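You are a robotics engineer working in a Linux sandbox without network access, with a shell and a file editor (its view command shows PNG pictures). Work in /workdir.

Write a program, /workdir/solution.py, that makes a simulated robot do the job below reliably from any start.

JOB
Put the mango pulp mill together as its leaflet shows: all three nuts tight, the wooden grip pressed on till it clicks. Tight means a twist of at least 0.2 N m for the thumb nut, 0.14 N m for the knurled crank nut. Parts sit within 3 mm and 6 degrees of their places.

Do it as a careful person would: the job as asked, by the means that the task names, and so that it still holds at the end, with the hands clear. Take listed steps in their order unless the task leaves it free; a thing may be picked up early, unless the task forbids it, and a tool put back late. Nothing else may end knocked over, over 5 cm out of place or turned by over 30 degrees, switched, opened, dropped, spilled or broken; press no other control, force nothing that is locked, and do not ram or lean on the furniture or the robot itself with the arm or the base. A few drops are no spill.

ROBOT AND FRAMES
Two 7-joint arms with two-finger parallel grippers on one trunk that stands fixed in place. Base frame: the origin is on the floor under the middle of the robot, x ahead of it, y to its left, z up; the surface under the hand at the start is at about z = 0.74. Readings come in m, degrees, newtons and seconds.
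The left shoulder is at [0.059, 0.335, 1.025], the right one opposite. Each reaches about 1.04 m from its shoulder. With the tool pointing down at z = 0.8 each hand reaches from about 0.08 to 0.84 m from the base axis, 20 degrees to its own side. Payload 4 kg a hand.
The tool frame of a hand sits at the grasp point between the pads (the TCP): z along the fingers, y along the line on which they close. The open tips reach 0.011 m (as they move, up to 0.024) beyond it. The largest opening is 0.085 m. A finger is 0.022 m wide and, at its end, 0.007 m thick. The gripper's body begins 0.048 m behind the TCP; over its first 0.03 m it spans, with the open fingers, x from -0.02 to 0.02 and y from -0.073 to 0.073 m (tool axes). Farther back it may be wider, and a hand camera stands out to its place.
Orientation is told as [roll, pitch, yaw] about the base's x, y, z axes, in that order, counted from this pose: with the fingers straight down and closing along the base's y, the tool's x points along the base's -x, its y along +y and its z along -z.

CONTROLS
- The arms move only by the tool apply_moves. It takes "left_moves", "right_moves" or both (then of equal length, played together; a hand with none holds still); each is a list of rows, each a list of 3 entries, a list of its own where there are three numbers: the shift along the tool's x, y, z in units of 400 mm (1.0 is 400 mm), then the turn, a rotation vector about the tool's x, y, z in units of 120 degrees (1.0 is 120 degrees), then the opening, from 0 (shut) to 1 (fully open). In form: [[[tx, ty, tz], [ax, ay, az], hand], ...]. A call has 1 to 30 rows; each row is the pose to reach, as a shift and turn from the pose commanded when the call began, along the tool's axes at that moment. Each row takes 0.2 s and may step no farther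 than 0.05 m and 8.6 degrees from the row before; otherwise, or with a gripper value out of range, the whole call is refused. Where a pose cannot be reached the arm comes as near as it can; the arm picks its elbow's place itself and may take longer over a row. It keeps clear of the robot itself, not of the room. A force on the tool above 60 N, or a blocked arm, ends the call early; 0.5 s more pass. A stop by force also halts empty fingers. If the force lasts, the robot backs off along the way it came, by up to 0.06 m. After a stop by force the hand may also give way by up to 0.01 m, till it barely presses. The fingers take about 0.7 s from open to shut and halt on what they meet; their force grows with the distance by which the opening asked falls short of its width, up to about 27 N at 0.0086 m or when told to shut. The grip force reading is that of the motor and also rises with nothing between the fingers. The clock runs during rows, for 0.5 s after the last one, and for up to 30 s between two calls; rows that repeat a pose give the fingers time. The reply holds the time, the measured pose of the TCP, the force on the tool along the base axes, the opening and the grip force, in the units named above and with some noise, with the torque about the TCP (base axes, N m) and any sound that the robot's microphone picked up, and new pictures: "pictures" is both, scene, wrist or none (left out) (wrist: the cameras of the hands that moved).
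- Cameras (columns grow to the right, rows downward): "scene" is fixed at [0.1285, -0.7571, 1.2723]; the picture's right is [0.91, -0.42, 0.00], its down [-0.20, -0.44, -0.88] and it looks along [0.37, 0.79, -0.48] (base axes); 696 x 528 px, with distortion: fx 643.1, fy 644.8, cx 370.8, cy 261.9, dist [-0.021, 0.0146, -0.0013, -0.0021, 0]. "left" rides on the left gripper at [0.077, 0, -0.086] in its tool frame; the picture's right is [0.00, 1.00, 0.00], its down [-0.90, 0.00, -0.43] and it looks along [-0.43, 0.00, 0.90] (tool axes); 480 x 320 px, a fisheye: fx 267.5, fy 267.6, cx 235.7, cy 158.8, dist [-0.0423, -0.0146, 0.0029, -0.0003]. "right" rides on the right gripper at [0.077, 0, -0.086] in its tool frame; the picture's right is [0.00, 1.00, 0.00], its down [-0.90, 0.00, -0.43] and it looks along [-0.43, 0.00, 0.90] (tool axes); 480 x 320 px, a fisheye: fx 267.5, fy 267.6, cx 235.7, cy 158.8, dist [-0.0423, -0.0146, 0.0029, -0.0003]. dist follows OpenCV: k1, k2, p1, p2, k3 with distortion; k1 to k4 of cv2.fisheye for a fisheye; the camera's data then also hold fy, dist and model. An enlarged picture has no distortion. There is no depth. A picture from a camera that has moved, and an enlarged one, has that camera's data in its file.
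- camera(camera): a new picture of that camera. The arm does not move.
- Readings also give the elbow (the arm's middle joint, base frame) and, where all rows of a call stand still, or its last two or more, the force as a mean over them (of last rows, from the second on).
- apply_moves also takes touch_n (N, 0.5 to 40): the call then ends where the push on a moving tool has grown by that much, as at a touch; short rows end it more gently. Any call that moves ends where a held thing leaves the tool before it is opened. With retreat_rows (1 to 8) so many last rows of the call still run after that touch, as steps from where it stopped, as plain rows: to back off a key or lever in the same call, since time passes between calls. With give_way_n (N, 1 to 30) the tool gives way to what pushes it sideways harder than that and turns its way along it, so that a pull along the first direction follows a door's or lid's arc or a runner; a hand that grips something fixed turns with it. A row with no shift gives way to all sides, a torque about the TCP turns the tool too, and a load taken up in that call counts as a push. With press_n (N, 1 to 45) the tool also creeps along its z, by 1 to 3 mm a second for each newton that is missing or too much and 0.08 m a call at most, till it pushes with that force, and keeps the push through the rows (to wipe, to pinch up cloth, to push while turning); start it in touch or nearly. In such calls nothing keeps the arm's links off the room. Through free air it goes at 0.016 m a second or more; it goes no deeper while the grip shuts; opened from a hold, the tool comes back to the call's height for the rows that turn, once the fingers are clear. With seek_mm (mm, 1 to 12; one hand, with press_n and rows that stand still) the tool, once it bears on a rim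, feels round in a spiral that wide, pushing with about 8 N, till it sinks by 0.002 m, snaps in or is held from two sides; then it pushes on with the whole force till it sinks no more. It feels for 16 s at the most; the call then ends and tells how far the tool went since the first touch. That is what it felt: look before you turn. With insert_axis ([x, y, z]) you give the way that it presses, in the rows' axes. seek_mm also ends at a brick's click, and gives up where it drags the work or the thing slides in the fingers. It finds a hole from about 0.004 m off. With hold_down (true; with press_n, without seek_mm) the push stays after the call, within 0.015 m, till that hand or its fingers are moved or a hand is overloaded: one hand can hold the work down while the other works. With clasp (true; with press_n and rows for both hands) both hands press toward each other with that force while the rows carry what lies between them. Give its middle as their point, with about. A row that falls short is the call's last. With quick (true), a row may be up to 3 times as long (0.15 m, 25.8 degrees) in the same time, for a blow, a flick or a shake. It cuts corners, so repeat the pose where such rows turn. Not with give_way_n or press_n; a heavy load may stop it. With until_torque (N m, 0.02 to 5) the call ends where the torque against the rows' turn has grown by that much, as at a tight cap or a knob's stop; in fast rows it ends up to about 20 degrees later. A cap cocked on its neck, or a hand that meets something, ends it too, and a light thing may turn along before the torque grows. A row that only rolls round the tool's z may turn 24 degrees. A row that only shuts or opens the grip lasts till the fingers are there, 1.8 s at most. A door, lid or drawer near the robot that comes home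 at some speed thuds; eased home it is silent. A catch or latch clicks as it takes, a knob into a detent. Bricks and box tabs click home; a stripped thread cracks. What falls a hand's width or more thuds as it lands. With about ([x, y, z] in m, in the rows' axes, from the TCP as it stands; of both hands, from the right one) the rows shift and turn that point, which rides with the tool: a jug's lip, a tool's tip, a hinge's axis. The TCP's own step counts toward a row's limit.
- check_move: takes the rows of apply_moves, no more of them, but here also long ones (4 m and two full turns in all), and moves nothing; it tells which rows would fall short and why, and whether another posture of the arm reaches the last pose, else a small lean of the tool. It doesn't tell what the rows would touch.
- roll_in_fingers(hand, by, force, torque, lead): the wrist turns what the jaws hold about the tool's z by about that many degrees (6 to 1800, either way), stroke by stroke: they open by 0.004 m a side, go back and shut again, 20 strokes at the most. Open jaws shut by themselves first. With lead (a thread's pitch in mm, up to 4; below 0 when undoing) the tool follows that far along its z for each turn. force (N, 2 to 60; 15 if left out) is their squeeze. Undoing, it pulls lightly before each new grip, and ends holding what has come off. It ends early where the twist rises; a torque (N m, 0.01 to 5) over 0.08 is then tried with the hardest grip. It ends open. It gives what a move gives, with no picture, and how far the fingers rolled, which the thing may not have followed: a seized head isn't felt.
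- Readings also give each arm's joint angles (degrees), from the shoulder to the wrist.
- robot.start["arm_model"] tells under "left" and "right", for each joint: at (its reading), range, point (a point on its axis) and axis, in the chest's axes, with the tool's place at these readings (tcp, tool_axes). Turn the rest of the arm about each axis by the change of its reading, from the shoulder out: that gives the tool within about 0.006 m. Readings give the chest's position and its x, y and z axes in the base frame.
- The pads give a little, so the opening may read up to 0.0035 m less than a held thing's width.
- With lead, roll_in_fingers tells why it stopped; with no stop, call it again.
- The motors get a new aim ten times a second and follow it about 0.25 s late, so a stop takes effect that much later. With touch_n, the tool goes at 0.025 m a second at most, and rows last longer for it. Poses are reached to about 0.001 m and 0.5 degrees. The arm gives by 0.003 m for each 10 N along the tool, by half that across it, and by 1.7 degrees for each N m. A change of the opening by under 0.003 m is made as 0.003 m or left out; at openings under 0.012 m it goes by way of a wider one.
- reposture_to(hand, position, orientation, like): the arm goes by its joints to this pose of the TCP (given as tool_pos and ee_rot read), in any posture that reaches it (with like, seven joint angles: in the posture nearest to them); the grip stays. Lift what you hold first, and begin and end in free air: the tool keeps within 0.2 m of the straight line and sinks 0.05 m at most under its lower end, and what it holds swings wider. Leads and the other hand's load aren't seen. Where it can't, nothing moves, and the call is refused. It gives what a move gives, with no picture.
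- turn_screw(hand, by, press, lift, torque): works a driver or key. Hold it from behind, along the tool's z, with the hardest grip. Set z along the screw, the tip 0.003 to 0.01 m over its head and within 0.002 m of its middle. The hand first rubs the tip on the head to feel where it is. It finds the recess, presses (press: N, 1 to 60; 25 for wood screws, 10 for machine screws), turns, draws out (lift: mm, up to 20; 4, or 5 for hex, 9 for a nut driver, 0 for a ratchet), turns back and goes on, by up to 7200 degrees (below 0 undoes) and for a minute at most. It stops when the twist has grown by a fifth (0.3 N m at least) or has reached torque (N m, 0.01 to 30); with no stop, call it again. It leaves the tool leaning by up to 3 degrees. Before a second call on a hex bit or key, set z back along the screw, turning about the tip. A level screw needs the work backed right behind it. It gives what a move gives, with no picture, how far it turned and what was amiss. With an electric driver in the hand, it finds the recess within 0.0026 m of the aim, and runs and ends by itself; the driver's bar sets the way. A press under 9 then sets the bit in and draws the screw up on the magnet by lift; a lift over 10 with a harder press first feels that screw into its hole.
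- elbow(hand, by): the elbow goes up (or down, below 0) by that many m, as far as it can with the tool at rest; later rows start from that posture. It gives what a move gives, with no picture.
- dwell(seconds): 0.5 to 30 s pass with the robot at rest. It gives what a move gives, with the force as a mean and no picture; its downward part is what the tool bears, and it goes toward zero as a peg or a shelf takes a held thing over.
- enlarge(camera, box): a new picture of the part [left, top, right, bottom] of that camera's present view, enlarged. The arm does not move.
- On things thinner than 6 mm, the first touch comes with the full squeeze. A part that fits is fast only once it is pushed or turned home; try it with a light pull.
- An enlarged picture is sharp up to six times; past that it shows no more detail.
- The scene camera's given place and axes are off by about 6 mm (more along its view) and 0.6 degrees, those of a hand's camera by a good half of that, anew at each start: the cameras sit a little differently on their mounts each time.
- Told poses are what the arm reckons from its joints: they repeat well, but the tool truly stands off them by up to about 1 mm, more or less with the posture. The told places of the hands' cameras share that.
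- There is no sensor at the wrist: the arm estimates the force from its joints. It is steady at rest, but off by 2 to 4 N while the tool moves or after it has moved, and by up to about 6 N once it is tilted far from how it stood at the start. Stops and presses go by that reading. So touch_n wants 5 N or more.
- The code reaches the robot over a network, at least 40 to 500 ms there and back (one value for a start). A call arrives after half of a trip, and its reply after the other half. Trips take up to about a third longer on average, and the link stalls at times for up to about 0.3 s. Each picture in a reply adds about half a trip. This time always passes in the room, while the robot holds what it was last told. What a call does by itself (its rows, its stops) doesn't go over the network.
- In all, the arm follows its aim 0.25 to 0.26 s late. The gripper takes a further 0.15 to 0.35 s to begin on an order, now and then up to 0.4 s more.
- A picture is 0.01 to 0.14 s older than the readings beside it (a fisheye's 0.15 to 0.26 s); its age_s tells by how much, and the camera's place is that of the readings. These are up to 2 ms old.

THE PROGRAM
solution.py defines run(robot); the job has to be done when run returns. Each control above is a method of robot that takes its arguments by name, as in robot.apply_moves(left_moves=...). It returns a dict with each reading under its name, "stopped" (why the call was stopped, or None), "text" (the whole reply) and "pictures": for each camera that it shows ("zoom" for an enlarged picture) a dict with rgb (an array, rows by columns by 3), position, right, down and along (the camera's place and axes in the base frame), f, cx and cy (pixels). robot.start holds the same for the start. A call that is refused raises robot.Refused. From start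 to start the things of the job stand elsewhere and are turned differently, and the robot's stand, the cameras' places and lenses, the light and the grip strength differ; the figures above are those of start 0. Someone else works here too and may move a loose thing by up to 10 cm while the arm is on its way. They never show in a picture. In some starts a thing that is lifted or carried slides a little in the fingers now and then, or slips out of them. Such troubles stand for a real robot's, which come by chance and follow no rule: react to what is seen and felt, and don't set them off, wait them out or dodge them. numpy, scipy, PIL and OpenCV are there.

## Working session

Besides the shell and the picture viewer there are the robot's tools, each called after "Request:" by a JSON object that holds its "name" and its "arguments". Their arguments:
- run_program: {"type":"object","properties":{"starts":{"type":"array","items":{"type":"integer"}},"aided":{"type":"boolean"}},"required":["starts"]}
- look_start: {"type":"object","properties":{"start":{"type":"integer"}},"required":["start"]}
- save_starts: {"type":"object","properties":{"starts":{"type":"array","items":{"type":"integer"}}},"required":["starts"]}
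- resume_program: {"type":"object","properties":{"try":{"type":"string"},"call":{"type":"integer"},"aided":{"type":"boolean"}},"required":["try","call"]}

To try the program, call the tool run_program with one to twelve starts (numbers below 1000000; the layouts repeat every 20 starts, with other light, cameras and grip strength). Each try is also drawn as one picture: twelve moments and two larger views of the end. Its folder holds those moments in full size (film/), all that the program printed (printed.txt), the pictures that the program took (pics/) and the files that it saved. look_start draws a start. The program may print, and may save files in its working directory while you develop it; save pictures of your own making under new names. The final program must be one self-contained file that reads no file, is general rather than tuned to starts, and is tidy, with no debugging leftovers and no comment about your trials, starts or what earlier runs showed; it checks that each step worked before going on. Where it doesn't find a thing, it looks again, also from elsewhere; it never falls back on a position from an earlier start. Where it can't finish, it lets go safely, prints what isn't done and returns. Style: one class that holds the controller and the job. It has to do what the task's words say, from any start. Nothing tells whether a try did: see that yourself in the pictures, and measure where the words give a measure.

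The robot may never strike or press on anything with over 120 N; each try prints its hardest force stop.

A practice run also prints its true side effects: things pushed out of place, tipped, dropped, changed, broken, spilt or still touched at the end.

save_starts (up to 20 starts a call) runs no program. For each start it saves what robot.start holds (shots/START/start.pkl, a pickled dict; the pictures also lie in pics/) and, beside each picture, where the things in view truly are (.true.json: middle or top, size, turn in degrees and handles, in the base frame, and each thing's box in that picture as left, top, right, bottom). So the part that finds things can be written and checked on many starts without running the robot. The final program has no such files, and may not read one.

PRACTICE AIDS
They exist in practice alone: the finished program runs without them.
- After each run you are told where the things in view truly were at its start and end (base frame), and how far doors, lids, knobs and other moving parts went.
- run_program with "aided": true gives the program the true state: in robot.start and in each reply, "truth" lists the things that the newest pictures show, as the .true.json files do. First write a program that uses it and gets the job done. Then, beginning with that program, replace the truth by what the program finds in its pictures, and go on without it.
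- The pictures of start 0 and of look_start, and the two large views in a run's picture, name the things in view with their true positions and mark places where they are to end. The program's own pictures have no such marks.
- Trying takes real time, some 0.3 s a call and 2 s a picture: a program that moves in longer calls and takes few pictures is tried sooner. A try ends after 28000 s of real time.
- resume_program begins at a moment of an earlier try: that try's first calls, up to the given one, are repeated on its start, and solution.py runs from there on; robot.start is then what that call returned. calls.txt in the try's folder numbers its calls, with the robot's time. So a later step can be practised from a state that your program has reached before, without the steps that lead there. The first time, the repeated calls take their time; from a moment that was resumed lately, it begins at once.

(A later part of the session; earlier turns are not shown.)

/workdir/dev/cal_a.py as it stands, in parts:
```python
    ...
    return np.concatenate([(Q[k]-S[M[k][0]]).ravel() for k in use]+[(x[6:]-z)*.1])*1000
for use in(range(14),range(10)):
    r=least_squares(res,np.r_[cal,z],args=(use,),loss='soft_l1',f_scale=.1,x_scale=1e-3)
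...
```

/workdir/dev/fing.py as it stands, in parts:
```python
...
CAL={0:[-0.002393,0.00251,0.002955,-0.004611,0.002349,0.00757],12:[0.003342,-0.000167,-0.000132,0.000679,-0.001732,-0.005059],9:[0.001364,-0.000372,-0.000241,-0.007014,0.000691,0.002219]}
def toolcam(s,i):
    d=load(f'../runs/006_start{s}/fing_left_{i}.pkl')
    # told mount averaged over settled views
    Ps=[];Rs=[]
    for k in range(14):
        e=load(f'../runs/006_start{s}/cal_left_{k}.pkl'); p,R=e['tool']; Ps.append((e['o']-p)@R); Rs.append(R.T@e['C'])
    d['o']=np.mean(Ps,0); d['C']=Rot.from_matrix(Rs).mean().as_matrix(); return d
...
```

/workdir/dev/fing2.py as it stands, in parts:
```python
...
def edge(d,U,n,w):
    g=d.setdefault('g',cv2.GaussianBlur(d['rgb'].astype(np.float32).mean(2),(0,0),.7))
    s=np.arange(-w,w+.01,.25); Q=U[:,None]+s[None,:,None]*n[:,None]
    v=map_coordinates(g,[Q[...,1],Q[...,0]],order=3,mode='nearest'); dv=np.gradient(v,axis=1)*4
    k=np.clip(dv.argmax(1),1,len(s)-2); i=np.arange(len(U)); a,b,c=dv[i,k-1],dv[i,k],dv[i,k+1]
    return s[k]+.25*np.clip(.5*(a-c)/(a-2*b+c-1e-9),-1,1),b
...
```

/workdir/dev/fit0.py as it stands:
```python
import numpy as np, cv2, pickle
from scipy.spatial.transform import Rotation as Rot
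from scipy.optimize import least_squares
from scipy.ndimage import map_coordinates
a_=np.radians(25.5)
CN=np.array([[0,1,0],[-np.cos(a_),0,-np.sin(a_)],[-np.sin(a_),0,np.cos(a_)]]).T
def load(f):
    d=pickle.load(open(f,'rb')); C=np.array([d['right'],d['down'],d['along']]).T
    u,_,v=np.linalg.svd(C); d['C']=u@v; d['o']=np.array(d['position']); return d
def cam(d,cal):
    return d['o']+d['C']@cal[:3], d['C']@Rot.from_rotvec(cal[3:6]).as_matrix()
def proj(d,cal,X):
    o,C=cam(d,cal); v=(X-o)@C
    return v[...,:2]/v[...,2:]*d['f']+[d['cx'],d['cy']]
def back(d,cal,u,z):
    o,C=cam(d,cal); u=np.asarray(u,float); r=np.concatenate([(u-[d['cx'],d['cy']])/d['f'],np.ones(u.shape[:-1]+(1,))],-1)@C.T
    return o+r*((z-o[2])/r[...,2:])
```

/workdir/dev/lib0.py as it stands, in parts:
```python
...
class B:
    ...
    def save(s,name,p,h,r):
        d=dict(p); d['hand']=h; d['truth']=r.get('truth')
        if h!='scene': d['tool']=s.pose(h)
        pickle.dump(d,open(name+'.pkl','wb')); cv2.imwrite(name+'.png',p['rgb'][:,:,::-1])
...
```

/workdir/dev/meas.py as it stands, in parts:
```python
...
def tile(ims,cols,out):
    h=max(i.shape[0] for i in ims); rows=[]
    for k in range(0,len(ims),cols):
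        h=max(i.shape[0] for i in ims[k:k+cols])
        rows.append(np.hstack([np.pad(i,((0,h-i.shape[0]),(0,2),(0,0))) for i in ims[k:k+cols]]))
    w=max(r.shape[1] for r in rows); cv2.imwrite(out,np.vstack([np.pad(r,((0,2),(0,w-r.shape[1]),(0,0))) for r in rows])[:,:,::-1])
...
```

View /workdir/v/a.png

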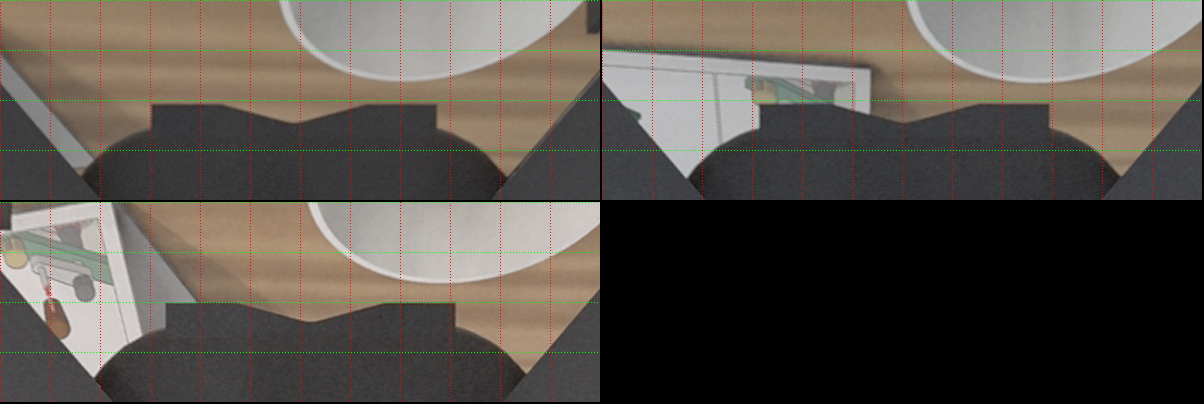

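```bash
cd /workdir/dev; cat > fing3.py <<'E'
from fing2 import *
OP={0:[85.1,60.5,35.2],9:[85.3,60.5,35.3],12:[85.2,60.5,35.2]}
V=[]
for ci,(s,h) in enumerate([(s,h) for h in('left','right') for s in(0,9,12)]):
    for i in(0,1,2,4):
        if h=='left': d=toolcam(s,i)
        else:
            d=load(f'../runs/006_start{s}/fing_right_{i}.pkl'); p,R=d['tool']; d['o']=(d['o']-p)@R; d['C']=R.T@d['C']
        V.append((ci,d,OP[s][i%4],i))
m=np.array([11,0,11,10,10,14.5,-50.3,7.3,2,14.3,14.3])
def segs2(m,w):
    P,T,O,G=segs(m,w); return P,T,O,G
import fing2
def segs(m,w):
    hx,dy,tip,xn,zn,xp,zp,yn0,zn0,ys0,k=m
    dz=k*(np.sqrt(57.15**2-(w/2-5)**2)-np.sqrt(57.15**2-37.5**2)); S=[]
    for s in(-1,1):
        y=s*(w/2+dy)
        S+=[((-hx,y,tip+dz-33),(-hx,y,tip+dz-6),(-1,0,0),16),((-6,y,tip+dz),(6,y,tip+dz),(0,0,1),8),((xn,y+s*1.5,zn+dz),(xn,y+s*5,zn+dz),(0,0,1),8)]
        if w>55: S+=[((xp,s*8.5,zp),(xp,s*13.3,zp),(0,0,1),10),((xp,s*1.5,zp-zn0*(1-1.5/yn0)),(xp,s*6,zp-zn0*(1-6/yn0)),(0,0,1),10),((xp,s*ys0,zp-.6),(xp,s*ys0,zp-1.8),(0,s,0),6)]
    P=[];T=[];O=[];G=[]
    for k,(a,b,o,n) in enumerate(S):
        a,b=np.array(a,float),np.array(b,float); t=np.linspace(0,1,n)[:,None]; P.append(a+t*(b-a)); T.append(np.tile(b-a,(n,1))); O.append(np.tile(o,(n,1))); G+=[k]*n
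    return np.vstack(P)/1e3,np.vstack(T)/1e3,np.vstack(O)/1e3,np.array(G)
m[-1]=1; m0=m.copy(); ms=np.array([.1,.3,1,.5,1,3,3,.01,1,1,.2])
prior=np.array([CAL[0],CAL[9],CAL[12],[0]*6,[0]*6,[0]*6])*1e3; ps=np.array([[.6]*3+[.7]*3]*3+[[3]*3+[6]*3]*3)
def normals(d,cal,P,T,O):
    U=proj(d,cal,P); t=proj(d,cal,P+T*1e-2)-U; n=np.stack([-t[:,1],t[:,0]],1); n/=np.linalg.norm(n,axis=1)[:,None]
    n*=np.sign(((proj(d,cal,P+O*.1)-U)*n).sum(1))[:,None]; return U,n
x=np.r_[m,prior.ravel()]
for ci in(3,4,5):  # coarse translation search
    d,w=[(d,w) for c,d,w,i in V if c==ci][0]; P,T,O,G=segs(m,w); g=cv2.GaussianBlur(d['rgb'].astype(np.float32).mean(2),(0,0),1.5); best=[]
    for t in np.stack(np.meshgrid(*[np.arange(-6,6.1,.75)]*3),-1).reshape(-1,3):
        U,n=normals(d,np.r_[t/1e3,0,0,0],P,T,O); f=lambda Q:map_coordinates(g,Q.T[::-1],order=1)
        best.append((np.tanh(np.log(f(U+3*n)/f(U-3*n))*2).mean(),*t))
    b=max(best); print(np.round(b,2)); x[len(m)+6*ci:][:3]=b[1:]
for wd in(8,5,3,2,2):
    obs=[]
    for ci,d,w,i in V:
        cal=x[len(m)+6*ci:][:6]/1e3; P,T,O,G=segs(x[:len(m)],w); U,n=normals(d,cal,P,T,O); o,st=edge(d,U,n,wd); obs.append((U+o[:,None]*n,n,st>4))
    def res(x,det=False):
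        r=[((proj(d,x[len(m)+6*ci:][:6]/1e3,segs(x[:len(m)],w)[0])-Q)*n).sum(1)*ok/.3 for (ci,d,w,i),(Q,n,ok) in zip(V,obs)]
        if det: return r
        return np.concatenate(r+[(x[:len(m)]-m0)/ms*3,((x[len(m):]-prior.ravel())/ps.ravel())*3])
    x=least_squares(res,x,loss='soft_l1').x
print(dict(zip(names,x[:len(m)].round(2).tolist())))
print((x[len(m):].reshape(6,6)-prior).round(2)); print(x[len(m):].reshape(6,6).round(3).tolist())
for (ci,d,w,i),r in zip(V,res(x,True)):
    G=segs(m,w)[3]; print(ci,w,' '.join('%5.2f'%(np.median(r[G==g])*.3) for g in range(G.max()+1)))
E
python fing3.py
```

```text
[0.89 3.   0.   1.5 ]
[ 0.92 -1.5   0.    4.5 ]
[0.89 0.75 1.5  3.  ]
{'hx': 10.97, 'dy': -0.0, 'tip': 11.44, 'xn': 9.37, 'zn': 10.18, 'xp': 13.74, 'zp': -50.11, 'yn0': 7.3, 'zn0': 2.02, 'ys0': 14.55, 'ys1': 0.98}
[[ 0.76  0.08 -0.15 -0.17 -2.72  0.41]
 [-0.35  0.51  0.24  1.36  2.24 -1.  ]
 [-1.3   0.48 -0.09 -0.04  4.34 -1.2 ]
 [ 2.92 -0.16  1.6  -8.77  2.5  -1.38]
 [-1.13  1.08  5.07  5.17 -0.49  0.23]
 [ 1.06  1.97  2.63  2.32 -1.54 -6.11]]
[[-1.634, 2.592, 2.807, -4.777, -0.369, 7.983], [1.014, 0.14, -0.004, -5.656, 2.928, 1.224], [2.044, 0.316, -0.22, 0.644, 2.604, -6.259], [2.925, -0.161, 1.601, -8.772, 2.504, -1.376], [-1.133, 1.081, 5.071, 5.174, -0.49, 0.226], [1.057, 1.973, 2.633, 2.323, -1.539, -6.112]]
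0 85.1  0.11  0.21  0.00  0.01  0.10  0.33  0.37  0.15  0.27 -0.14 -0.05  0.70
0 60.5 -0.30 -0.20 -0.10  0.03  0.09  0.34 -0.20 -0.27 -0.31 -0.10 -0.03  0.70
0 35.2  0.22  0.33 -0.03  0.30  0.27  0.11
0 85.1  0.15  0.21 -0.00  0.00  0.10  0.32  0.41  0.17  0.36 -0.14 -0.05  0.66
1 85.3  0.08 -0.03 -0.05 -0.09  0.06 -0.04  0.02 -0.01 -0.00 -0.03  0.05 -0.15
1 60.5 -0.19 -0.15 -0.01 -0.09  0.07 -0.01 -0.27 -0.14  0.08 -0.01  0.03 -0.09
1 35.3  0.20  0.25  0.08  0.13  0.21  0.21
1 85.3  0.10 -0.02 -0.05 -0.09  0.04 -0.03  0.03 -0.02 -0.00 -0.05  0.04 -0.12
2 85.2  0.08  0.03 -0.00 -0.11  0.02 -0.10  0.05  0.12 -0.02 -0.05  0.11 -0.25
2 60.5 -0.22 -0.18 -0.01 -0.12  0.05 -0.16 -0.34 -0.25  0.02 -0.05  0.13 -0.24
2 35.2  0.23  0.31 -0.04  0.07  0.20 -0.10
2 85.2 -0.17 -0.31 -0.25 -0.15  0.01 -0.12 -0.25 -0.30 -0.14 -0.03  0.13 -0.21
3 85.1  0.02  0.02  0.00 -0.04 -0.01  0.00  0.04  0.00 -0.11 -0.01  0.03  0.05
3 60.5 -0.42 -0.36 -0.19 -0.04 -0.01  0.02 -0.42 -0.46 -0.02  0.02  0.06  0.05
3 35.2  0.10  0.07  0.03  0.00  0.05 -0.01
3 85.1  0.17  0.20  0.07 -0.04 -0.03  0.02  0.17  0.00 -0.02 -0.00  0.04  0.08
4 85.3 -0.05 -0.02 -0.18 -0.03  0.02  0.05  0.08 -0.02 -0.16 -0.03 -0.07  0.10
4 60.5 -0.24 -0.10 -0.16 -0.01  0.01  0.08 -0.27 -0.21  0.00 -0.00 -0.01  0.05
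4 35.3  0.17  0.16  0.11  0.02  0.13  0.08
4 85.3  0.13  0.21 -0.02 -0.01  0.05  0.04  0.23  0.15  0.02 -0.01 -0.02  0.11
5 85.2 -0.06 -0.12 -0.10 -0.06 -0.02 -0.13 -0.07  0.00 -0.19  0.04 -0.04 -0.16
5 60.5 -0.47 -0.33 -0.18  0.00  0.04 -0.13 -0.56 -0.55 -0.07  0.09  0.03 -0.17
5 35.2  0.07  0.09  0.00 -0.03  0.05  0.13
5 85.2  0.08  0.13  0.10 -0.01  0.02 -0.13  0.04  0.01 -0.11  0.08 -0.01 -0.16
```

```bash
cd /workdir/dev; python - <<'E'
import re
s=open('fing3.py').read()
s=s.replace("ps=np.array([[.6]*3+[.7]*3]*3","ps=np.array([[1.5]*3+[3]*3]*3")
s=s.replace("x=np.r_[m,prior.ravel()]","x=np.r_[m,prior.ravel(),np.zeros(6)]")
s=s.replace("-Q)*n).sum(1)*ok/.3 for","-Q)*n).sum(1)*ok/.3+x[-6+ci]*ok/.3 for")
s=s.replace("((x[len(m):]-prior.ravel())/ps.ravel())*3])","((x[len(m):-6]-prior.ravel())/ps.ravel())*3,x[-6:]*10])")
s=s.replace("x[len(m):].reshape(6,6)","x[len(m):-6].reshape(6,6)").replace("for i in(0,1,2,4)","for i in(0,2,4)")
s+="\nprint(x[-6:]); np.save('fcal.npy',x[len(m):-6].reshape(6,6)/1e3)\n"
open('fing4.py','w').write(s)
s=open('cal_a.py').read()
s=s[:s.index('for use in')]+"""
for cal in [np.load('fcal.npy')[int(sys.argv[2])]]:
    r=least_squares(lambda z:res(np.r_[cal,z],range(14)),[z],x_scale=1e-3); E,S=res(np.r_[cal,r.x],range(14),True); print('\\nZ',r.x)
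    for k,e in enumerate(E): print(k,(np.median(e,0)*1000).round(2),end=' ')
"""
open('cal_b.py','w').write(s)
E
python fing4.py | grep -v '^[0-5] 35' | tail -n +4; i=0; for s in 0 9 12; do python cal_b.py ../runs/006_start$s $i | tail -2; echo; i=$((i+1)); done
```

```text
{'hx': 10.99, 'dy': 0.04, 'tip': 11.45, 'xn': 9.86, 'zn': 9.46, 'xp': 14.29, 'zp': -50.44, 'yn0': 7.3, 'zn0': 1.99, 'ys0': 14.43, 'ys1': 0.97}
[[ 0.85 -0.13 -0.3  -2.23 -3.49  0.76]
 [-0.39  0.49  0.2   1.19  2.52 -1.32]
 [-1.37  0.44 -0.1  -0.49  4.86 -1.63]
 [ 2.89 -0.18  1.56 -8.97  2.8  -1.39]
 [-1.1   1.02  5.    4.57 -0.7   0.36]
 [ 1.04  1.96  2.61  2.44 -1.38 -6.03]]
[[-1.54, 2.385, 2.658, -6.837, -1.136, 8.333], [0.971, 0.121, -0.044, -5.823, 3.213, 0.903], [1.967, 0.271, -0.237, 0.192, 3.13, -6.685], [2.886, -0.18, 1.565, -8.967, 2.797, -1.394], [-1.102, 1.021, 5.0, 4.57, -0.705, 0.362], [1.041, 1.96, 2.607, 2.439, -1.379, -6.035]]
0 85.1 -0.07  0.09 -0.22  0.03  0.06  0.04  0.09 -0.03  0.27 -0.13  0.02  0.12
0 85.1 -0.02  0.12 -0.17  0.03  0.08  0.04  0.13  0.00  0.33 -0.13  0.01  0.09
1 85.3 -0.02 -0.09 -0.10 -0.07  0.05 -0.04 -0.02 -0.05 -0.08 -0.01  0.03 -0.10
1 85.3  0.00 -0.08 -0.08 -0.07  0.05 -0.03 -0.01 -0.06 -0.06 -0.03  0.02 -0.06
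2 85.2  0.06  0.04  0.17 -0.08  0.01 -0.05  0.09  0.16  0.02 -0.05  0.07 -0.09
2 85.2 -0.18 -0.30 -0.13 -0.10 -0.00 -0.05 -0.20 -0.27 -0.10 -0.03  0.10 -0.05
3 85.1 -0.04 -0.05 -0.02 -0.04 -0.03  0.03 -0.05  0.00 -0.09  0.01  0.05  0.06
3 85.1  0.10  0.13  0.07 -0.04 -0.04  0.05  0.07  0.00  0.03  0.02  0.05  0.08
4 85.3 -0.13 -0.06 -0.18 -0.01 -0.01  0.03 -0.00 -0.05 -0.12 -0.01 -0.07  0.05
4 85.3  0.06  0.17 -0.02  0.02  0.03  0.02  0.13  0.11  0.10  0.00 -0.03  0.06
5 85.2 -0.04 -0.16 -0.04 -0.05 -0.05  0.02 -0.06  0.00 -0.16  0.07 -0.03 -0.02
5 85.2  0.10  0.09  0.11 -0.00 -0.02  0.01  0.05  0.01 -0.06  0.11  0.00 -0.03
[-0.27648512 -0.00315052  0.08526533 -0.01039121 -0.04391328  0.06334117]
Z [0.74716225]
0 [ 0.14 -0.21] 1 [-0.16 -0.04] 2 [-0.18  0.02] 3 [-0.35 -0.18] 4 [0.01 0.19] 5 [-0.19 -0.09] 6 [0.05 0.12] 7 [0.02 0.09] 8 [-0.    0.23] 9 [ 0.24 -0.19] 10 [ 0.36 -0.13] 11 [-0.21  0.03] 12 [0.26 0.17] 13 [-0.  0.] 
Z [0.74721888]
0 [0.06 0.02] 1 [-0.2   0.08] 2 [-0.2 -0.1] 3 [-0.19 -0.25] 4 [-0.38 -0.05] 5 [-0.05  0.03] 6 [ 0.09 -0.05] 7 [0.26 0.07] 8 [0.32 0.  ] 9 [ 0.09 -0.25] 10 [0.31 0.11] 11 [-0.    0.27] 12 [0.14 0.15] 13 [-0.27 -0.03] 
Z [0.74780943]
0 [ 0.08 -0.1 ] 1 [-0.04  0.39] 2 [-0.03  0.24] 3 [-0.34  0.39] 4 [-0.04  0.55] 5 [0.13 0.46] 6 [-0.12 -0.44] 7 [ 0.13 -0.33] 8 [0.35 0.02] 9 [-0.03 -0.61] 10 [ 0.33 -0.15] 11 [-0.33 -0.24] 12 [-0.06  0.28] 13 [-0.04 -0.48] 
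```

```bash
mkdir -p /workdir/src && cd /workdir && cat > src/a_geom.py <<'E'
"""Puts the mango pulp mill together as its leaflet shows.

Lengths are in mm and angles in degrees, except where the robot is spoken to.
Every part is found by fitting the edges of a solid model of it to a hand camera's picture.
"""
import cv2
import numpy as np
from scipy.optimize import least_squares
from scipy.spatial.transform import Rotation

UP = np.array([0.0, 0.0, 1.0])
FINGERS_DOWN = np.diag([-1.0, 1.0, -1.0])


def wrap(angle, period=360.0):
    return (angle + period / 2) % period - period / 2


def unit(v):
    return v / (np.linalg.norm(v, axis=-1, keepdims=True) + 1e-12)


def polar(radius, angle, z=0.0):
    return np.array([radius * np.cos(np.radians(angle)), radius * np.sin(np.radians(angle)), z])


class Pose:
    """A rigid placement: axes R (columns) and origin p."""

    def __init__(self, p=(0, 0, 0), R=None):
        self.p = np.array(p, float)
        self.R = np.eye(3) if R is None else np.array(R, float)

    @staticmethod
    def upright(p, yaw=0.0):
        return Pose(p, Rotation.from_euler('z', yaw, degrees=True).as_matrix())

    @staticmethod
    def tool(p, yaw=0.0, pitch=0.0, roll=0.0):
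        """A tool pose, its angles counted as the robot tells them."""
        return Pose(p, Rotation.from_euler('xyz', [roll, pitch, yaw], degrees=True).as_matrix() @ FINGERS_DOWN)

    def __matmul__(self, other):
        return Pose(self(other.p), self.R @ other.R)

    def __call__(self, points):
        return np.asarray(points, float) @ self.R.T + self.p

    def inv(self):
        return Pose(-self.p @ self.R, self.R.T)

    def shifted(self, by):
        return Pose(self.p + by, self.R)

    def nudged(self, q, pivot=(0, 0, 0)):
        """Shifted by q[:3] along, and turned by q[3:] about, its own axes through pivot."""
        turn = Rotation.from_rotvec(q[3:6], degrees=True).as_matrix()
        return self @ Pose(np.add(q[:3], pivot) - turn @ pivot, turn)

    @property
    def yaw(self):
        """The heading of the y axis less a quarter turn, which serves for tools and parts alike."""
        return np.degrees(np.arctan2(-self.R[0, 1], self.R[1, 1]))

    @property
    def tilt(self):
        return np.degrees(np.arccos(min(1.0, abs(self.R[2, 2]))))


def in_polygon(u, v, polygon):
    inside = np.zeros(u.shape, bool)
    for (u0, v0), (u1, v1) in zip(polygon, np.roll(polygon, -1, 0)):
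        if v0 != v1:
            inside ^= ((v0 > v) != (v1 > v)) & (u < u0 + (v - v0) * (u1 - u0) / (v1 - v0))
    return inside


def line_samples(a, b, outward, spacing=1.5, most=20):
    """Rows of point, tangent and outward direction along a straight edge."""
    a, b = np.asarray(a, float), np.asarray(b, float)
    n = int(np.clip(round(np.linalg.norm(b - a) / spacing), 1, most))
    points = a + ((np.arange(n) + 0.5) / n)[:, None] * (b - a)
    return np.hstack([points, np.tile(np.r_[unit(b - a), unit(np.asarray(outward, float))], (n, 1))])


class Lathe:
    """A solid of revolution about a vertical axis; its (radius, z) profile runs anticlockwise."""

    def __init__(self, profile, at=(0, 0)):
        self.profile = np.array(profile, float)
        self.at = np.array([*at, 0.0])
        reach, heights = self.profile[:, 0].max(), self.profile[:, 1]
        self.low = self.at + [-reach, -reach, heights.min()]
        self.high = self.at + [reach, reach, heights.max()]

    def holds(self, points):
        points = points - self.at
        return in_polygon(np.hypot(points[:, 0], points[:, 1]), points[:, 2], self.profile)

    def edges(self, eye):
        """Samples of the outlines and sharp creases that face the eye."""
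        eye = eye - self.at
        step = np.roll(self.profile, -1, 0) - self.profile
        normals = unit(np.c_[step[:, 1], -step[:, 0]])
        rows = []
        for i, (r, z) in enumerate(self.profile):
            if r > 0:
                angle = np.linspace(0, 2 * np.pi, int(np.clip(r * 4, 20, 72)), endpoint=False)
                radial = np.c_[np.cos(angle), np.sin(angle), 0 * angle]
                points = r * radial + z * UP
                faces = [normals[k, 0] * radial + normals[k, 1] * UP for k in (i - 1, i)]
                front = [((eye - points) * face).sum(1) > 0 for face in faces]
                convex = step[i - 1, 0] * step[i, 1] > step[i - 1, 1] * step[i, 0]
                sharp = normals[i - 1] @ normals[i] < 0.75
                keep = (convex & (front[0] != front[1])) | (sharp & front[0] & front[1])
                rows.append(np.c_[points, np.cross(UP, radial), unit(faces[0] + faces[1])][keep])
            (dr, dz), (nr, nz) = step[i], normals[i]
            if dz > 0.5:
                cosine = (r + dr * (eye[2] - z) / dz) / (np.hypot(*eye[:2]) + 1e-9)
                for side in (-1, 1) if abs(cosine) < 1 else ():
                    radial = polar(1, np.degrees(np.arctan2(eye[1], eye[0]) + side * np.arccos(cosine)))
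                    rows.append(line_samples(r * radial + z * UP, (r + dr) * radial + (z + dz) * UP,
                                             nr * radial + nz * UP))
        rows = np.vstack(rows)
        rows[:, :3] += self.at
        return rows


class Prism:
    """A flat solid between two heights; its outline runs anticlockwise and its holes clockwise."""

    def __init__(self, outline, bottom, top, holes=()):
        self.loops = [np.array(loop, float) for loop in (outline, *holes)]
        self.low = np.r_[self.loops[0].min(0), bottom]
        self.high = np.r_[self.loops[0].max(0), top]

    def holds(self, points):
        return np.logical_xor.reduce([in_polygon(points[:, 0], points[:, 1], loop) for loop in self.loops])

    def edges(self, eye):
        rows = []
        bottom, top = self.low[2], self.high[2]
        for loop in self.loops:
            ahead = np.roll(loop, -1, 0)
            normals = unit(np.c_[(ahead - loop)[:, 1], (loop - ahead)[:, 0], np.zeros(len(loop))])
            front = ((eye[:2] - loop) * normals[:, :2]).sum(1) > 0
            for i, (a, b) in enumerate(zip(loop, ahead)):
                for z, way in ((top, 1), (bottom, -1)):
                    if front[i] or (eye[2] - z) * way > 0:
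                        rows.append(line_samples([*a, z], [*b, z], normals[i] + way * UP, most=30))
                if front[i] != front[i - 1] and loop is self.loops[0]:
                    rows.append(line_samples([*a, bottom], [*a, top], normals[i] + normals[i - 1]))
        return np.vstack(rows)


def box(x0, x1, y0, y1, z0, z1, yaw=0.0):
    corners = Pose.upright((0, 0, 0), yaw)([(x0, y0, 0), (x1, y0, 0), (x1, y1, 0), (x0, y1, 0)])
    return Prism(corners[:, :2], z0, z1)


def hole(x, radius, corners=20, phase=0.0):
    return [polar(radius, phase - 360 * k / corners)[:2] + (x, 0) for k in range(corners)]


def is_hidden(points, eye, bodies):
    """Which points are hidden from the eye by bodies, a list of (solids, pose)."""
    steps = np.r_[np.arange(0.8, 20, 1.2), np.arange(20, 190, 2.5)]
    ahead = points[:, None] + steps[:, None] * unit(eye - points)[:, None]
    clear = steps < np.linalg.norm(eye - points, axis=1)[:, None] - 25
    hidden = np.zeros(len(points), bool)
    for solids, pose in bodies:
        local = pose.inv()(ahead)
        for solid in solids:
            rows, columns = np.nonzero(clear & (local > solid.low).all(2) & (local < solid.high).all(2))
            hidden[rows[solid.holds(local[rows, columns])]] = True
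    return hidden


def visible_edges(solids, pose, eye, others=()):
    """Edge samples of solids at pose, in their own frame, that neither they nor others hide."""
    rows = np.vstack([solid.edges(pose.inv()(eye)) for solid in solids])
    return rows[~is_hidden(pose(rows[:, :3] + 0.35 * rows[:, 6:]), eye, [(solids, pose), *others])]


def tip_reach(opening):
    """How far the fingertips stand beyond the TCP at this opening."""
    return -30.4 + 0.97 * np.sqrt(57.15 ** 2 - (opening / 2 - 5) ** 2)


def gripper_solids(opening):
    tip, half = tip_reach(opening), opening / 2
    solids = [box(-16, 16, -38, 38, -120, -49)]
    for side in (-1, 1):
        for x, y0, y1, z0, z1 in ((12, -0.6, 9, tip - 38, tip + 0.8), (9, 6, 15, tip - 38, tip - 6),
                                  (15, 1, 24, tip - 50, tip - 36), (21, 2, 40, -120, tip - 50)):
            solids.append(box(-x, x, *sorted((side * (half + y0), side * (half + y1))), z0, z1))
    return solids


def gripper_outline(opening):
    """Edge samples of the open pads and the palm as the hand's own camera sees them, in the tool frame."""
    tip, rows = tip_reach(opening), []
    for s in (-1, 1):
        y = s * opening / 2
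        for a, b, outward, spacing in (((-11, y, tip - 33), (-11, y, tip - 6), (-1, 0, 0), 1.7),
                                       ((-6, y, tip), (6, y, tip), UP, 1.5),
                                       ((9.86, y + s * 1.3, tip - 2), (9.86, y + s * 5.2, tip - 2), UP, 0.5),
                                       ((14.29, s * 8.3, -50.44), (14.29, s * 13.5, -50.44), UP, 0.5),
                                       ((14.29, s * 1.3, -52.08), (14.29, s * 6.2, -50.74), UP, 0.5),
                                       ((14.29, s * 14.43, -51), (14.29, s * 14.43, -52.3), (0, s, 0), 0.2)):
            rows.append(line_samples(a, b, outward, spacing))
    return np.vstack(rows)


class View:
    """An undistorted picture, the pose of the camera that took it, and the gripper that shows in it."""

    def __init__(self, picture, camera, tool, opening):
        self.rgb = picture['rgb'].astype(np.float32)
        self.f, self.centre = picture['f'], np.array([picture['cx'], picture['cy']])
        self.camera, self.tool = camera, tool
        self.gripper = (gripper_solids(opening), tool)
        self.smooth = {}

    def project(self, points):
        v = (points - self.camera.p) @ self.camera.R
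        return v[..., :2] / np.maximum(v[..., 2:], 1) * self.f + self.centre

    def on_plane(self, pixels, z):
        rays = np.concatenate([(pixels - self.centre) / self.f, np.ones_like(pixels[..., :1])], -1) @ self.camera.R.T
        return self.camera.p + rays * (z - self.camera.p[2]) / np.minimum(rays[..., 2:], -0.05)

    def shows(self, pixels, margin=3):
        return (pixels > margin).all(-1) & (pixels < np.array(self.rgb.shape[1::-1]) - 1 - margin).all(-1)

    def scale(self, point):
        """Pixels for each mm at this point."""
        return self.f / max(20.0, (point - self.camera.p) @ self.camera.R[:, 2])

    def colours(self, pixels, blur=0.8):
        if blur not in self.smooth:
            self.smooth[blur] = cv2.GaussianBlur(self.rgb, (0, 0), blur)
        flat = pixels.reshape(-1, 2).astype(np.float32)
        padded = np.resize(flat, (len(flat) // 1024 + 1, 1024, 2)) if len(flat) else np.zeros((1, 1, 2), np.float32)
        found = cv2.remap(self.smooth[blur], padded, None, cv2.INTER_LINEAR, borderMode=cv2.BORDER_REPLICATE)
        return found.reshape(-1, 3)[:len(flat)].reshape(*pixels.shape[:-1], 3)

    def lay(self, rows, pose):
        """Pixels of edge samples, and the edges' outward normals there."""
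        pixels = self.project(pose(rows[:, :3]))
        along = unit(self.project(pose(rows[:, :3] + 0.1 * rows[:, 3:6])) - pixels)
        normals = np.c_[-along[:, 1], along[:, 0]]
        outward = self.project(pose(rows[:, :3] + 0.1 * rows[:, 6:])) - pixels
        return pixels, normals * np.where((outward * normals).sum(1) < 0, -1, 1)[:, None]

    def contrast(self, pixels, normals, gap):
        """How clearly an edge runs across normals at these pixels, from 0 to 1."""
        blur = round(max(0.8, gap * 0.6), 1)
        across = np.c_[-normals[..., 1], normals[..., 0]]
        a, b, c, d = (self.colours(pixels + gap * way, blur) for way in (normals, -normals, across, -across))
        step = np.abs(a - b).mean(-1) - 0.7 * np.abs(c - d).mean(-1)
        return np.tanh(np.maximum(step, 0) / (0.1 * (a + b).mean(-1) + 3)) * self.shows(pixels)

    def nearest_edges(self, pixels, normals, reach):
        """Offsets along normals of the likeliest edge within reach of each pixel, and its weight."""
        offsets = np.arange(-np.ceil(reach) - 1, np.ceil(reach) + 1.1, 0.5)
        along = np.c_[-normals[:, 1], normals[:, 0]]
        line = pixels[:, None] + offsets[:, None] * normals[:, None]
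        profile = np.mean([self.colours(line + k * along[:, None]) for k in (-1.5, 0, 1.5)], 0)
        slope = np.linalg.norm(profile[:, 2:] - profile[:, :-2], axis=2)
        slope /= 0.02 * profile.mean((1, 2))[:, None] + 1.2
        before, here, after = slope[:, :-2], slope[:, 1:-1], slope[:, 2:]
        offsets = offsets[2:-2]
        merit = (here >= before) * (here > after) * (here > 1) * here ** 0.7 * np.exp(-(offsets / reach) ** 2)
        rows, best = np.arange(len(pixels)), merit.argmax(1)
        a, b, c = before[rows, best], here[rows, best], after[rows, best]
        found = offsets[best] + 0.25 * (a - c) / np.minimum(a - 2 * b + c, -1e-6)
        weight = (merit[rows, best] > 0) * np.minimum(1, b / 4) * self.shows(pixels)
        return np.clip(found, -reach - 1, reach + 1), weight


class Fit:
    """A fitted pose; support is the share of the model's visible edges that the picture bears out."""

    def __init__(self, pose, support, count):
        self.pose, self.support, self.count = pose, support, count


def slide_search(view, solids, pose, span, others=(), axes=(0, 1), turns=(0.0,)):
    """The pose within span along its own axes, and turned by one of turns, whose edges match best."""
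    scale = view.scale(pose.p)
    step = max(span / 14, 1.2 / scale)
    ticks = np.arange(-np.floor(span / step), np.floor(span / step) + 1) * step
    shifts = np.zeros((len(ticks) ** len(axes), 3))
    shifts[:, axes] = np.stack(np.meshgrid(*[ticks] * len(axes)), -1).reshape(-1, len(axes))
    best = (-1.0, pose)
    for turn in turns:
        turned = pose.nudged([0, 0, 0, 0, 0, turn])
        rows = visible_edges(solids, turned, view.camera.p, [view.gripper, *others])
        rows = rows[view.shows(view.project(turned(rows[:, :3])))]
        if len(rows) < 8:
            continue
        rows = rows[::len(rows) // 160 + 1]
        normals = np.tile(view.lay(rows, turned)[1], (len(shifts), 1))
        pixels = view.project(turned(rows[:, :3]) + (shifts @ pose.R.T)[:, None]).reshape(-1, 2)
        score = view.contrast(pixels, normals, max(1.2, 0.6 * step * scale)).reshape(len(shifts), -1).mean(1)
        if score.max() > best[0]:
            best = (score.max(), turned.shifted(pose.R @ shifts[score.argmax()]))
    return best[1]


def fit_edges(views, solids, pose, spread, others=(), pivot=(0, 0, 0), reaches=(1.6, 1.0, 0.6, 0.4), prior=None):
    """Fits solids to the edges in views.

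    spread tells how far each of the three shifts and three turns may differ from prior; 0 fixes it.
    """
    prior = prior or pose
    spread = np.array(spread, float)
    free = spread > 0
    offset = prior.inv() @ pose
    q = np.r_[offset(pivot) - pivot, Rotation.from_matrix(offset.R).as_rotvec(degrees=True)]

    def placed(values):
        q[free] = values
        return prior.nudged(q, pivot)

    def misses(values):
        at = placed(values)
        return [((view.project(at(points)) - found) * normals).sum(1) / tolerance
                for view, points, found, normals, _, tolerance in matches]

    def residuals(values):
        robust = [np.sign(miss) * np.sqrt(np.log1p(miss ** 2) * match[4]) for miss, match in zip(misses(values), matches)]
        return np.concatenate([*robust, 2 * values / spread[free]])

    for reach in reaches:
        matches = []
        for view in views:
            rows = visible_edges(solids, pose, view.camera.p, [view.gripper, *others])
            rows = rows[view.shows(view.project(pose(rows[:, :3])))]
            if len(rows):
                pixels, normals = view.lay(rows, pose)
                width = max(2.0, reach * view.scale(pose(rows[:, :3].mean(0))))
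                offsets, weight = view.nearest_edges(pixels, normals, width)
                matches.append((view, rows[:, :3], pixels + offsets[:, None] * normals, normals, weight, 0.35 * width))
        if not matches:
            return Fit(pose, 0.0, 0)
        if free.any():
            pose = placed(least_squares(residuals, q[free], diff_step=None, xtol=1e-4, ftol=1e-4).x)
    borne = np.concatenate([(np.abs(miss) < 1.8) & (match[4] > 0.25) for miss, match in zip(misses(q[free]), matches)])
    return Fit(pose, borne.mean(), len(borne))
E
cat > src/b_parts.py <<'E'


TABLE, TRAY = 740.0, 744.0
POST_X, POST_TOP, STUD_TOP = 80.0, 166.0, 184.0


def stud(bottom, top, at=(0, 0)):
    return Lathe([(0, bottom), (2.9, bottom), (2.9, top - 1), (2, top), (0, top)], at)


STAND_BASE = [box(-100, 100, -60, 60, 0, 12), Lathe([(30, 12), (33, 12), (33, 18), (30, 18)])]
STAND_RING = [Lathe([(47, 92), (57, 92), (57, 100), (47, 100)])]
STAND_POSTS = [Lathe([(0, 20), (7.5, 20), (7.5, POST_TOP), (0, POST_TOP)], (x, 0)) for x in (-POST_X, POST_X)]
STAND_STUDS = [stud(POST_TOP, STUD_TOP, (x, 0)) for x in (-POST_X, POST_X)]
STAND = STAND_BASE + STAND_RING + STAND_POSTS + STAND_STUDS
CUP = [Lathe([(0, 0), (29, 0), (29, 58), (26, 58), (26, 3), (0, 3)])]
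HOPPER = [Lathe([(13, 0), (16, 0), (46, 20), (46, 27), (53, 27), (53, 30), (49, 36), (55, 70), (52, 70), (45, 33), (39, 33), (39, 22)])]
SIEVE = [Lathe([(0, 0), (44, 0), (44, 3), (10, 3), (10, 17), (6, 17), (4, 14), (4, 3), (0, 3)])]
PADDLE = [Lathe([(0, 0), (1.5, 0), (3.5, 3), (3.5, 17), (12.5, 17), (12.5, 26), (6, 26), (6, 66), (0, 66)]),
          Prism(hole(0, 4.85, 6, 30)[::-1], 66, 73), stud(73, 86)] + [box(11.5, 40, -2, 2, 0, 24, 120 * k) for k in range(3)]
SLEEVE = [Lathe([(6.5, 0), (11, 0), (11, 23), (7.7, 23), (6.5, 21)])]
BRIDGE = [Prism([(-95, -14), (95, -14), (95, 14), (-95, 14)], 0, 8, [hole(-POST_X, 3.6), hole(0, 6.6), hole(POST_X, 3.6)])]
CRANK = [Prism([(-12, -7), (-11, -10), (-7, -12), (10, -12), (50, -9), (54.5, -6.5), (57, -2.5), (57, 2.5), (54.5, 6.5), (50, 9),
                (10, 12), (-7, 12), (-11, 10), (-12, 7)], 0, 8, [hole(0, 5.3, 6, 30)]),
         Lathe([(0, 8), (4, 8), (4, 29), (3, 30), (0, 30)], (48, 0))]
THUMB_NUT = [Lathe([(0, 0), (13.5, 0), (13.5, 12), (13, 15), (7, 17.5), (0, 18)])]
CRANK_NUT = [Lathe([(0, 0), (11, 0), (11, 11), (10.6, 14), (6, 16.5), (0, 17)])]
GRIP = [Lathe([(0, 0), (9.5, 0), (13.5, 24), (12.5, 30), (7, 33.5), (0, 34)])]
E
cat > dev/ld.py <<'E'
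import sys,pickle
exec(open('/workdir/src/a_geom.py').read()); exec(open('/workdir/src/b_parts.py').read())
FC=np.load('/workdir/dev/fcal.npy')
def view0(f,ci=None):
    d=pickle.load(open(f,'rb')); C=np.array([d['right'],d['down'],d['along']]).T; u,_,v=np.linalg.svd(C)
    cal=FC[ci if ci is not None else {'left':0,'right':3}[d['hand']]]
    cam=Pose(np.array(d['position'])*1e3,u@v).nudged(np.r_[cal[:3]*1e3,np.degrees(cal[3:])])
    return View(d,cam,Pose(d['tool'][0]*1e3,d['tool'][1]),85)
def overlay(v,items,k=1,gam=.8,crop=None,others=()):
    im=cv2.resize((255*(v.rgb/255)**gam).astype(np.uint8),None,fx=k,fy=k,interpolation=cv2.INTER_CUBIC); allp=[]
    for n,(sol,pose) in enumerate(items):
        rows=visible_edges(sol,pose,v.camera.p,[v.gripper,*others,*[it for m,it in enumerate(items) if m!=n]])
        for u in (v.project(pose(rows[:,:3]))+.5)*k-.5:
            cv2.circle(im,tuple(int(round(a*16)) for a in u),14,[(255,0,255),(0,255,255),(255,255,0)][n%3],-1,cv2.LINE_AA,4); allp.append(u)
    if crop:
        a=np.array(allp); lo=np.maximum(a.min(0)-crop,0).astype(int); hi=(a.max(0)+crop).astype(int); im=im[lo[1]:hi[1],lo[0]:hi[0]]
    return im
def tile(ims,cols,out):
    rows=[]
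    for k in range(0,len(ims),cols):
        h=max(i.shape[0] for i in ims[k:k+cols])
        rows.append(np.hstack([np.pad(i,((0,h-i.shape[0]),(0,2),(0,0))) for i in ims[k:k+cols]]))
    w=max(r.shape[1] for r in rows); cv2.imwrite(out,np.vstack([np.pad(r,((0,2),(0,w-r.shape[1]),(0,0))) for r in rows])[:,:,::-1])
E
cat > dev/m1.py <<'E'
from ld import *
R='../runs/003_start0/'; R4='../runs/004_start0/'
ims=[]
for f in(R+'stand_top',R+'stand_30',R4+'stand_side'):
    v=view0(f+'.pkl'); p=Pose.upright((506,-12,740),-7); r=fit_edges([v],STAND,p,[5,5,2,0,0,3],reaches=(4,3,2,1,.6)); print(r.pose.p,r.pose.yaw,r.support); ims.append(overlay(v,[(STAND,r.pose)],2,crop=20))
tile(ims,3,'../v/a.png')
E
cd dev; time python m1.py
```

```text
[506.04897798 -12.50715075 738.79513303] -7.186531948218842 0.7655677655677655
[508.30806131 -10.23661834 738.81908743] -7.415690913048818 0.7243367935409458
[505.65256061  -8.96469591 740.67535978] -7.309802242174227 0.5363748458692972
real	0m2.088s
user	0m2.004s
sys	0m0.128s
```

View /workdir/v/a.png

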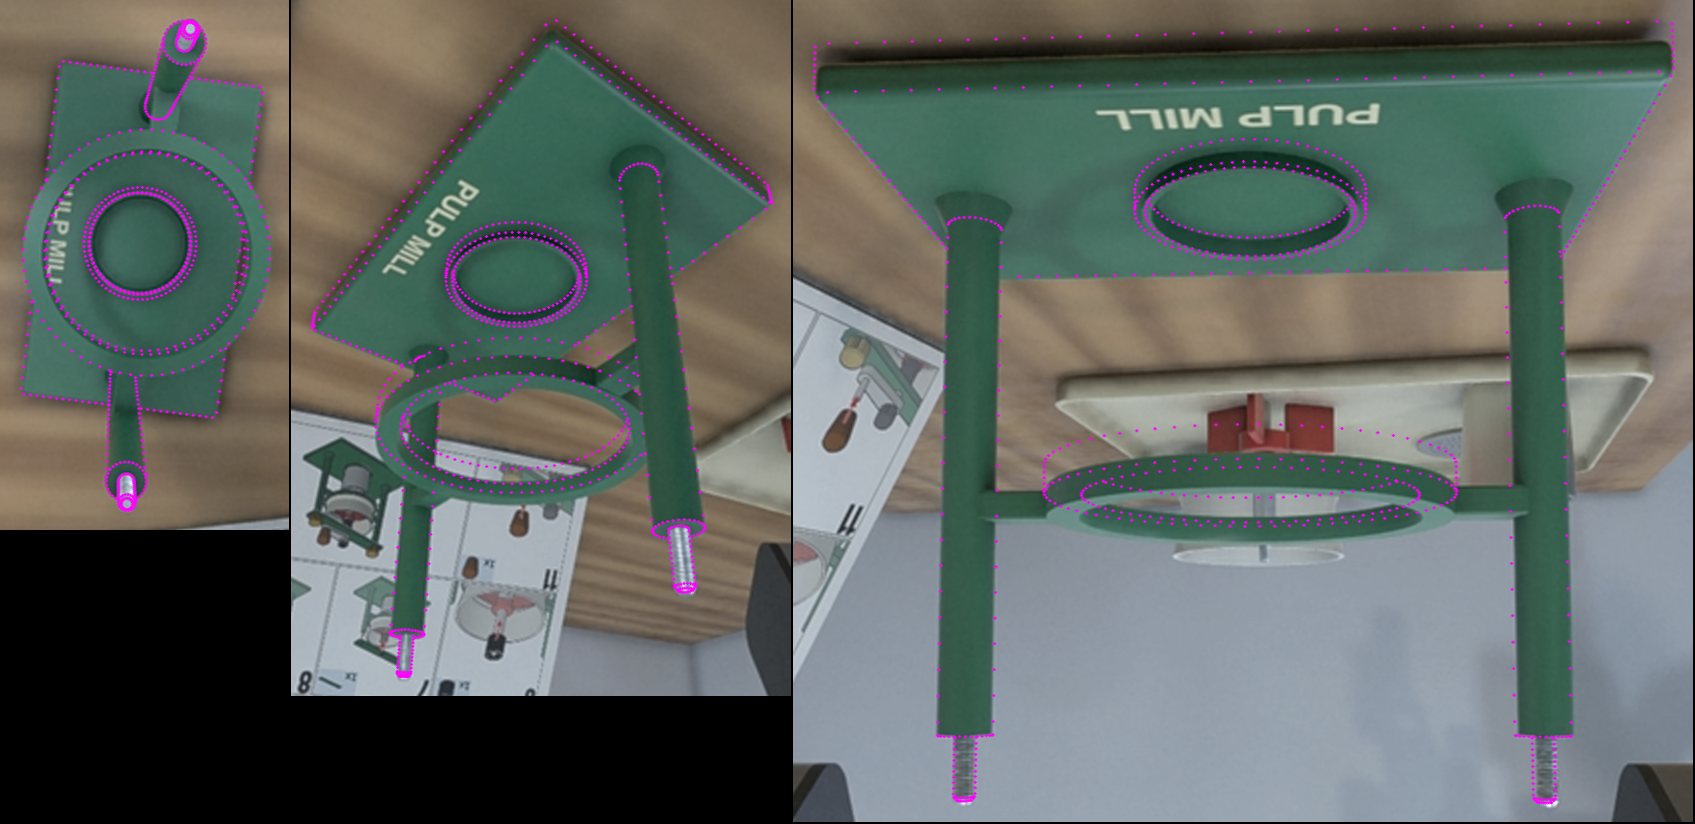

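```bash
cd /workdir/dev; cat > dims.py <<'E'
from ld import *
from scipy.spatial import cKDTree
def fitdims(views,build,d0,pose,spread,sig=2.,own=.4,reaches=(4,3,2,1.2,.8,.5,.4,.3),others=lambda i:(),poses=None):
    K=list(d0); d=dict(d0); n=len(views); sp=np.array(spread,float); q=np.zeros(6); e=np.zeros((n,3))
    base=poses or [pose]*n
    for reach in reaches:
      for it in range(2):
        A=[];b=[];W=[]
        for i,v in enumerate(views):
            P=base[i].nudged(q).shifted(e[i]); sol=build(**d); rows=visible_edges(sol,P,v.camera.p,[v.gripper,*others(i)]); rows=rows[v.shows(v.project(P(rows[:,:3])))]
            px,nm=v.lay(rows,P); w=max(2,reach*v.scale(P.p)); off,wt=v.nearest_edges(px,nm,w); J=np.zeros((len(rows),len(K)+6+3*n)); eye=P.inv()(v.camera.p)
            for j,k in enumerate(K):
                r2=np.vstack([s.edges(eye) for s in build(**{**d,k:d[k]+.01})]); dist,ix=cKDTree(r2[:,:6]).query(rows[:,:6])
                J[:,j]=((v.project(P(r2[ix,:3]))-px)*nm).sum(1)/.01*(dist<.05)
            for j in range(6): J[:,len(K)+j]=((v.project(P.nudged(np.eye(6)[j]*.01)(rows[:,:3]))-px)*nm).sum(1)/.01
            for j in range(3): J[:,len(K)+6+3*i+j]=((v.project(P(rows[:,:3])+np.eye(3)[j]*.01)-px)*nm).sum(1)/.01
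            A.append(J/(.35*w));b.append(off/(.35*w));W.append(wt)
        A=np.vstack(A);b=np.concatenate(b);W=np.concatenate(W)
        x0=np.r_[[d[k]-d0[k] for k in K],q,e.ravel()]; S=np.r_[[sig]*len(K),np.maximum(sp,1e-6),[own]*3*n]/2; dx=np.zeros(len(x0))
        for _ in range(8):
            w=W/(1+(A@dx-b)**2); dx=np.linalg.solve(A.T@(A*w[:,None])+np.diag(S**-2),A.T@(w*b)-x0/S**2)
        for j,k in enumerate(K): d[k]+=dx[j]
        q+=dx[len(K):len(K)+6]; e+=dx[len(K)+6:].reshape(n,3)
    Ps=[base[i].nudged(q).shifted(e[i]) for i in range(n)]
    print({k:round(float(x),2) for k,x in d.items()},Ps[0].p.round(1),round(Ps[0].yaw,2),'own',np.abs(e).max().round(2))
    return build(**d),Ps
E
cat > m2.py <<'E'
from dims import *
R='../runs/003_start0/'; R4='../runs/004_start0/'
V=[view0(f+'.pkl') for f in(R+'stand_top',R+'stand_30',R4+'stand_side',R4+'stand_side_a',R4+'stand_side_b',R4+'stand_side_c',R4+'stand_side_d')]
def stand(bx,by,bz,b0,ci,co,cz,ri,ro,r0,r1,px,pr,pt,st,sr):
    return [box(-bx,bx,-by,by,b0,bz),Lathe([(ci,bz),(co,bz),(co,cz),(ci,cz)]),Lathe([(ri,r0),(ro,r0),(ro,r1),(ri,r1)])]+[Lathe([(0,20),(pr,20),(pr,pt),(sr,pt),(sr,st-1),(2,st),(0,st)],(x,0)) for x in(-px,px)]
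s,P=fitdims(V,stand,dict(bx=100,by=60,bz=11,b0=2,ci=30,co=33,cz=18,ri=47,ro=57,r0=97,r1=105,px=80,pr=7.5,pt=166,st=184,sr=2.9),Pose.upright((506,-12,740),-7.2),[2,2,0,0,0,1])
tile([overlay(V[i],[(s,P[i])],1.3,crop=20) for i in(1,2,3,5,6)],3,'../v/a.png')
E
python m2.py
```

```text
{'bx': 98.6, 'by': 59.01, 'bz': 14.96, 'b0': 2.64, 'ci': 28.78, 'co': 28.93, 'cz': 19.89, 'ri': 47.1, 'ro': 55.63, 'r0': 99.48, 'r1': 107.51, 'px': 79.6, 'pr': 7.32, 'pt': 166.31, 'st': 183.84, 'sr': 2.68} [505.8 -12.6 740. ] -7.12 own 0.72
```

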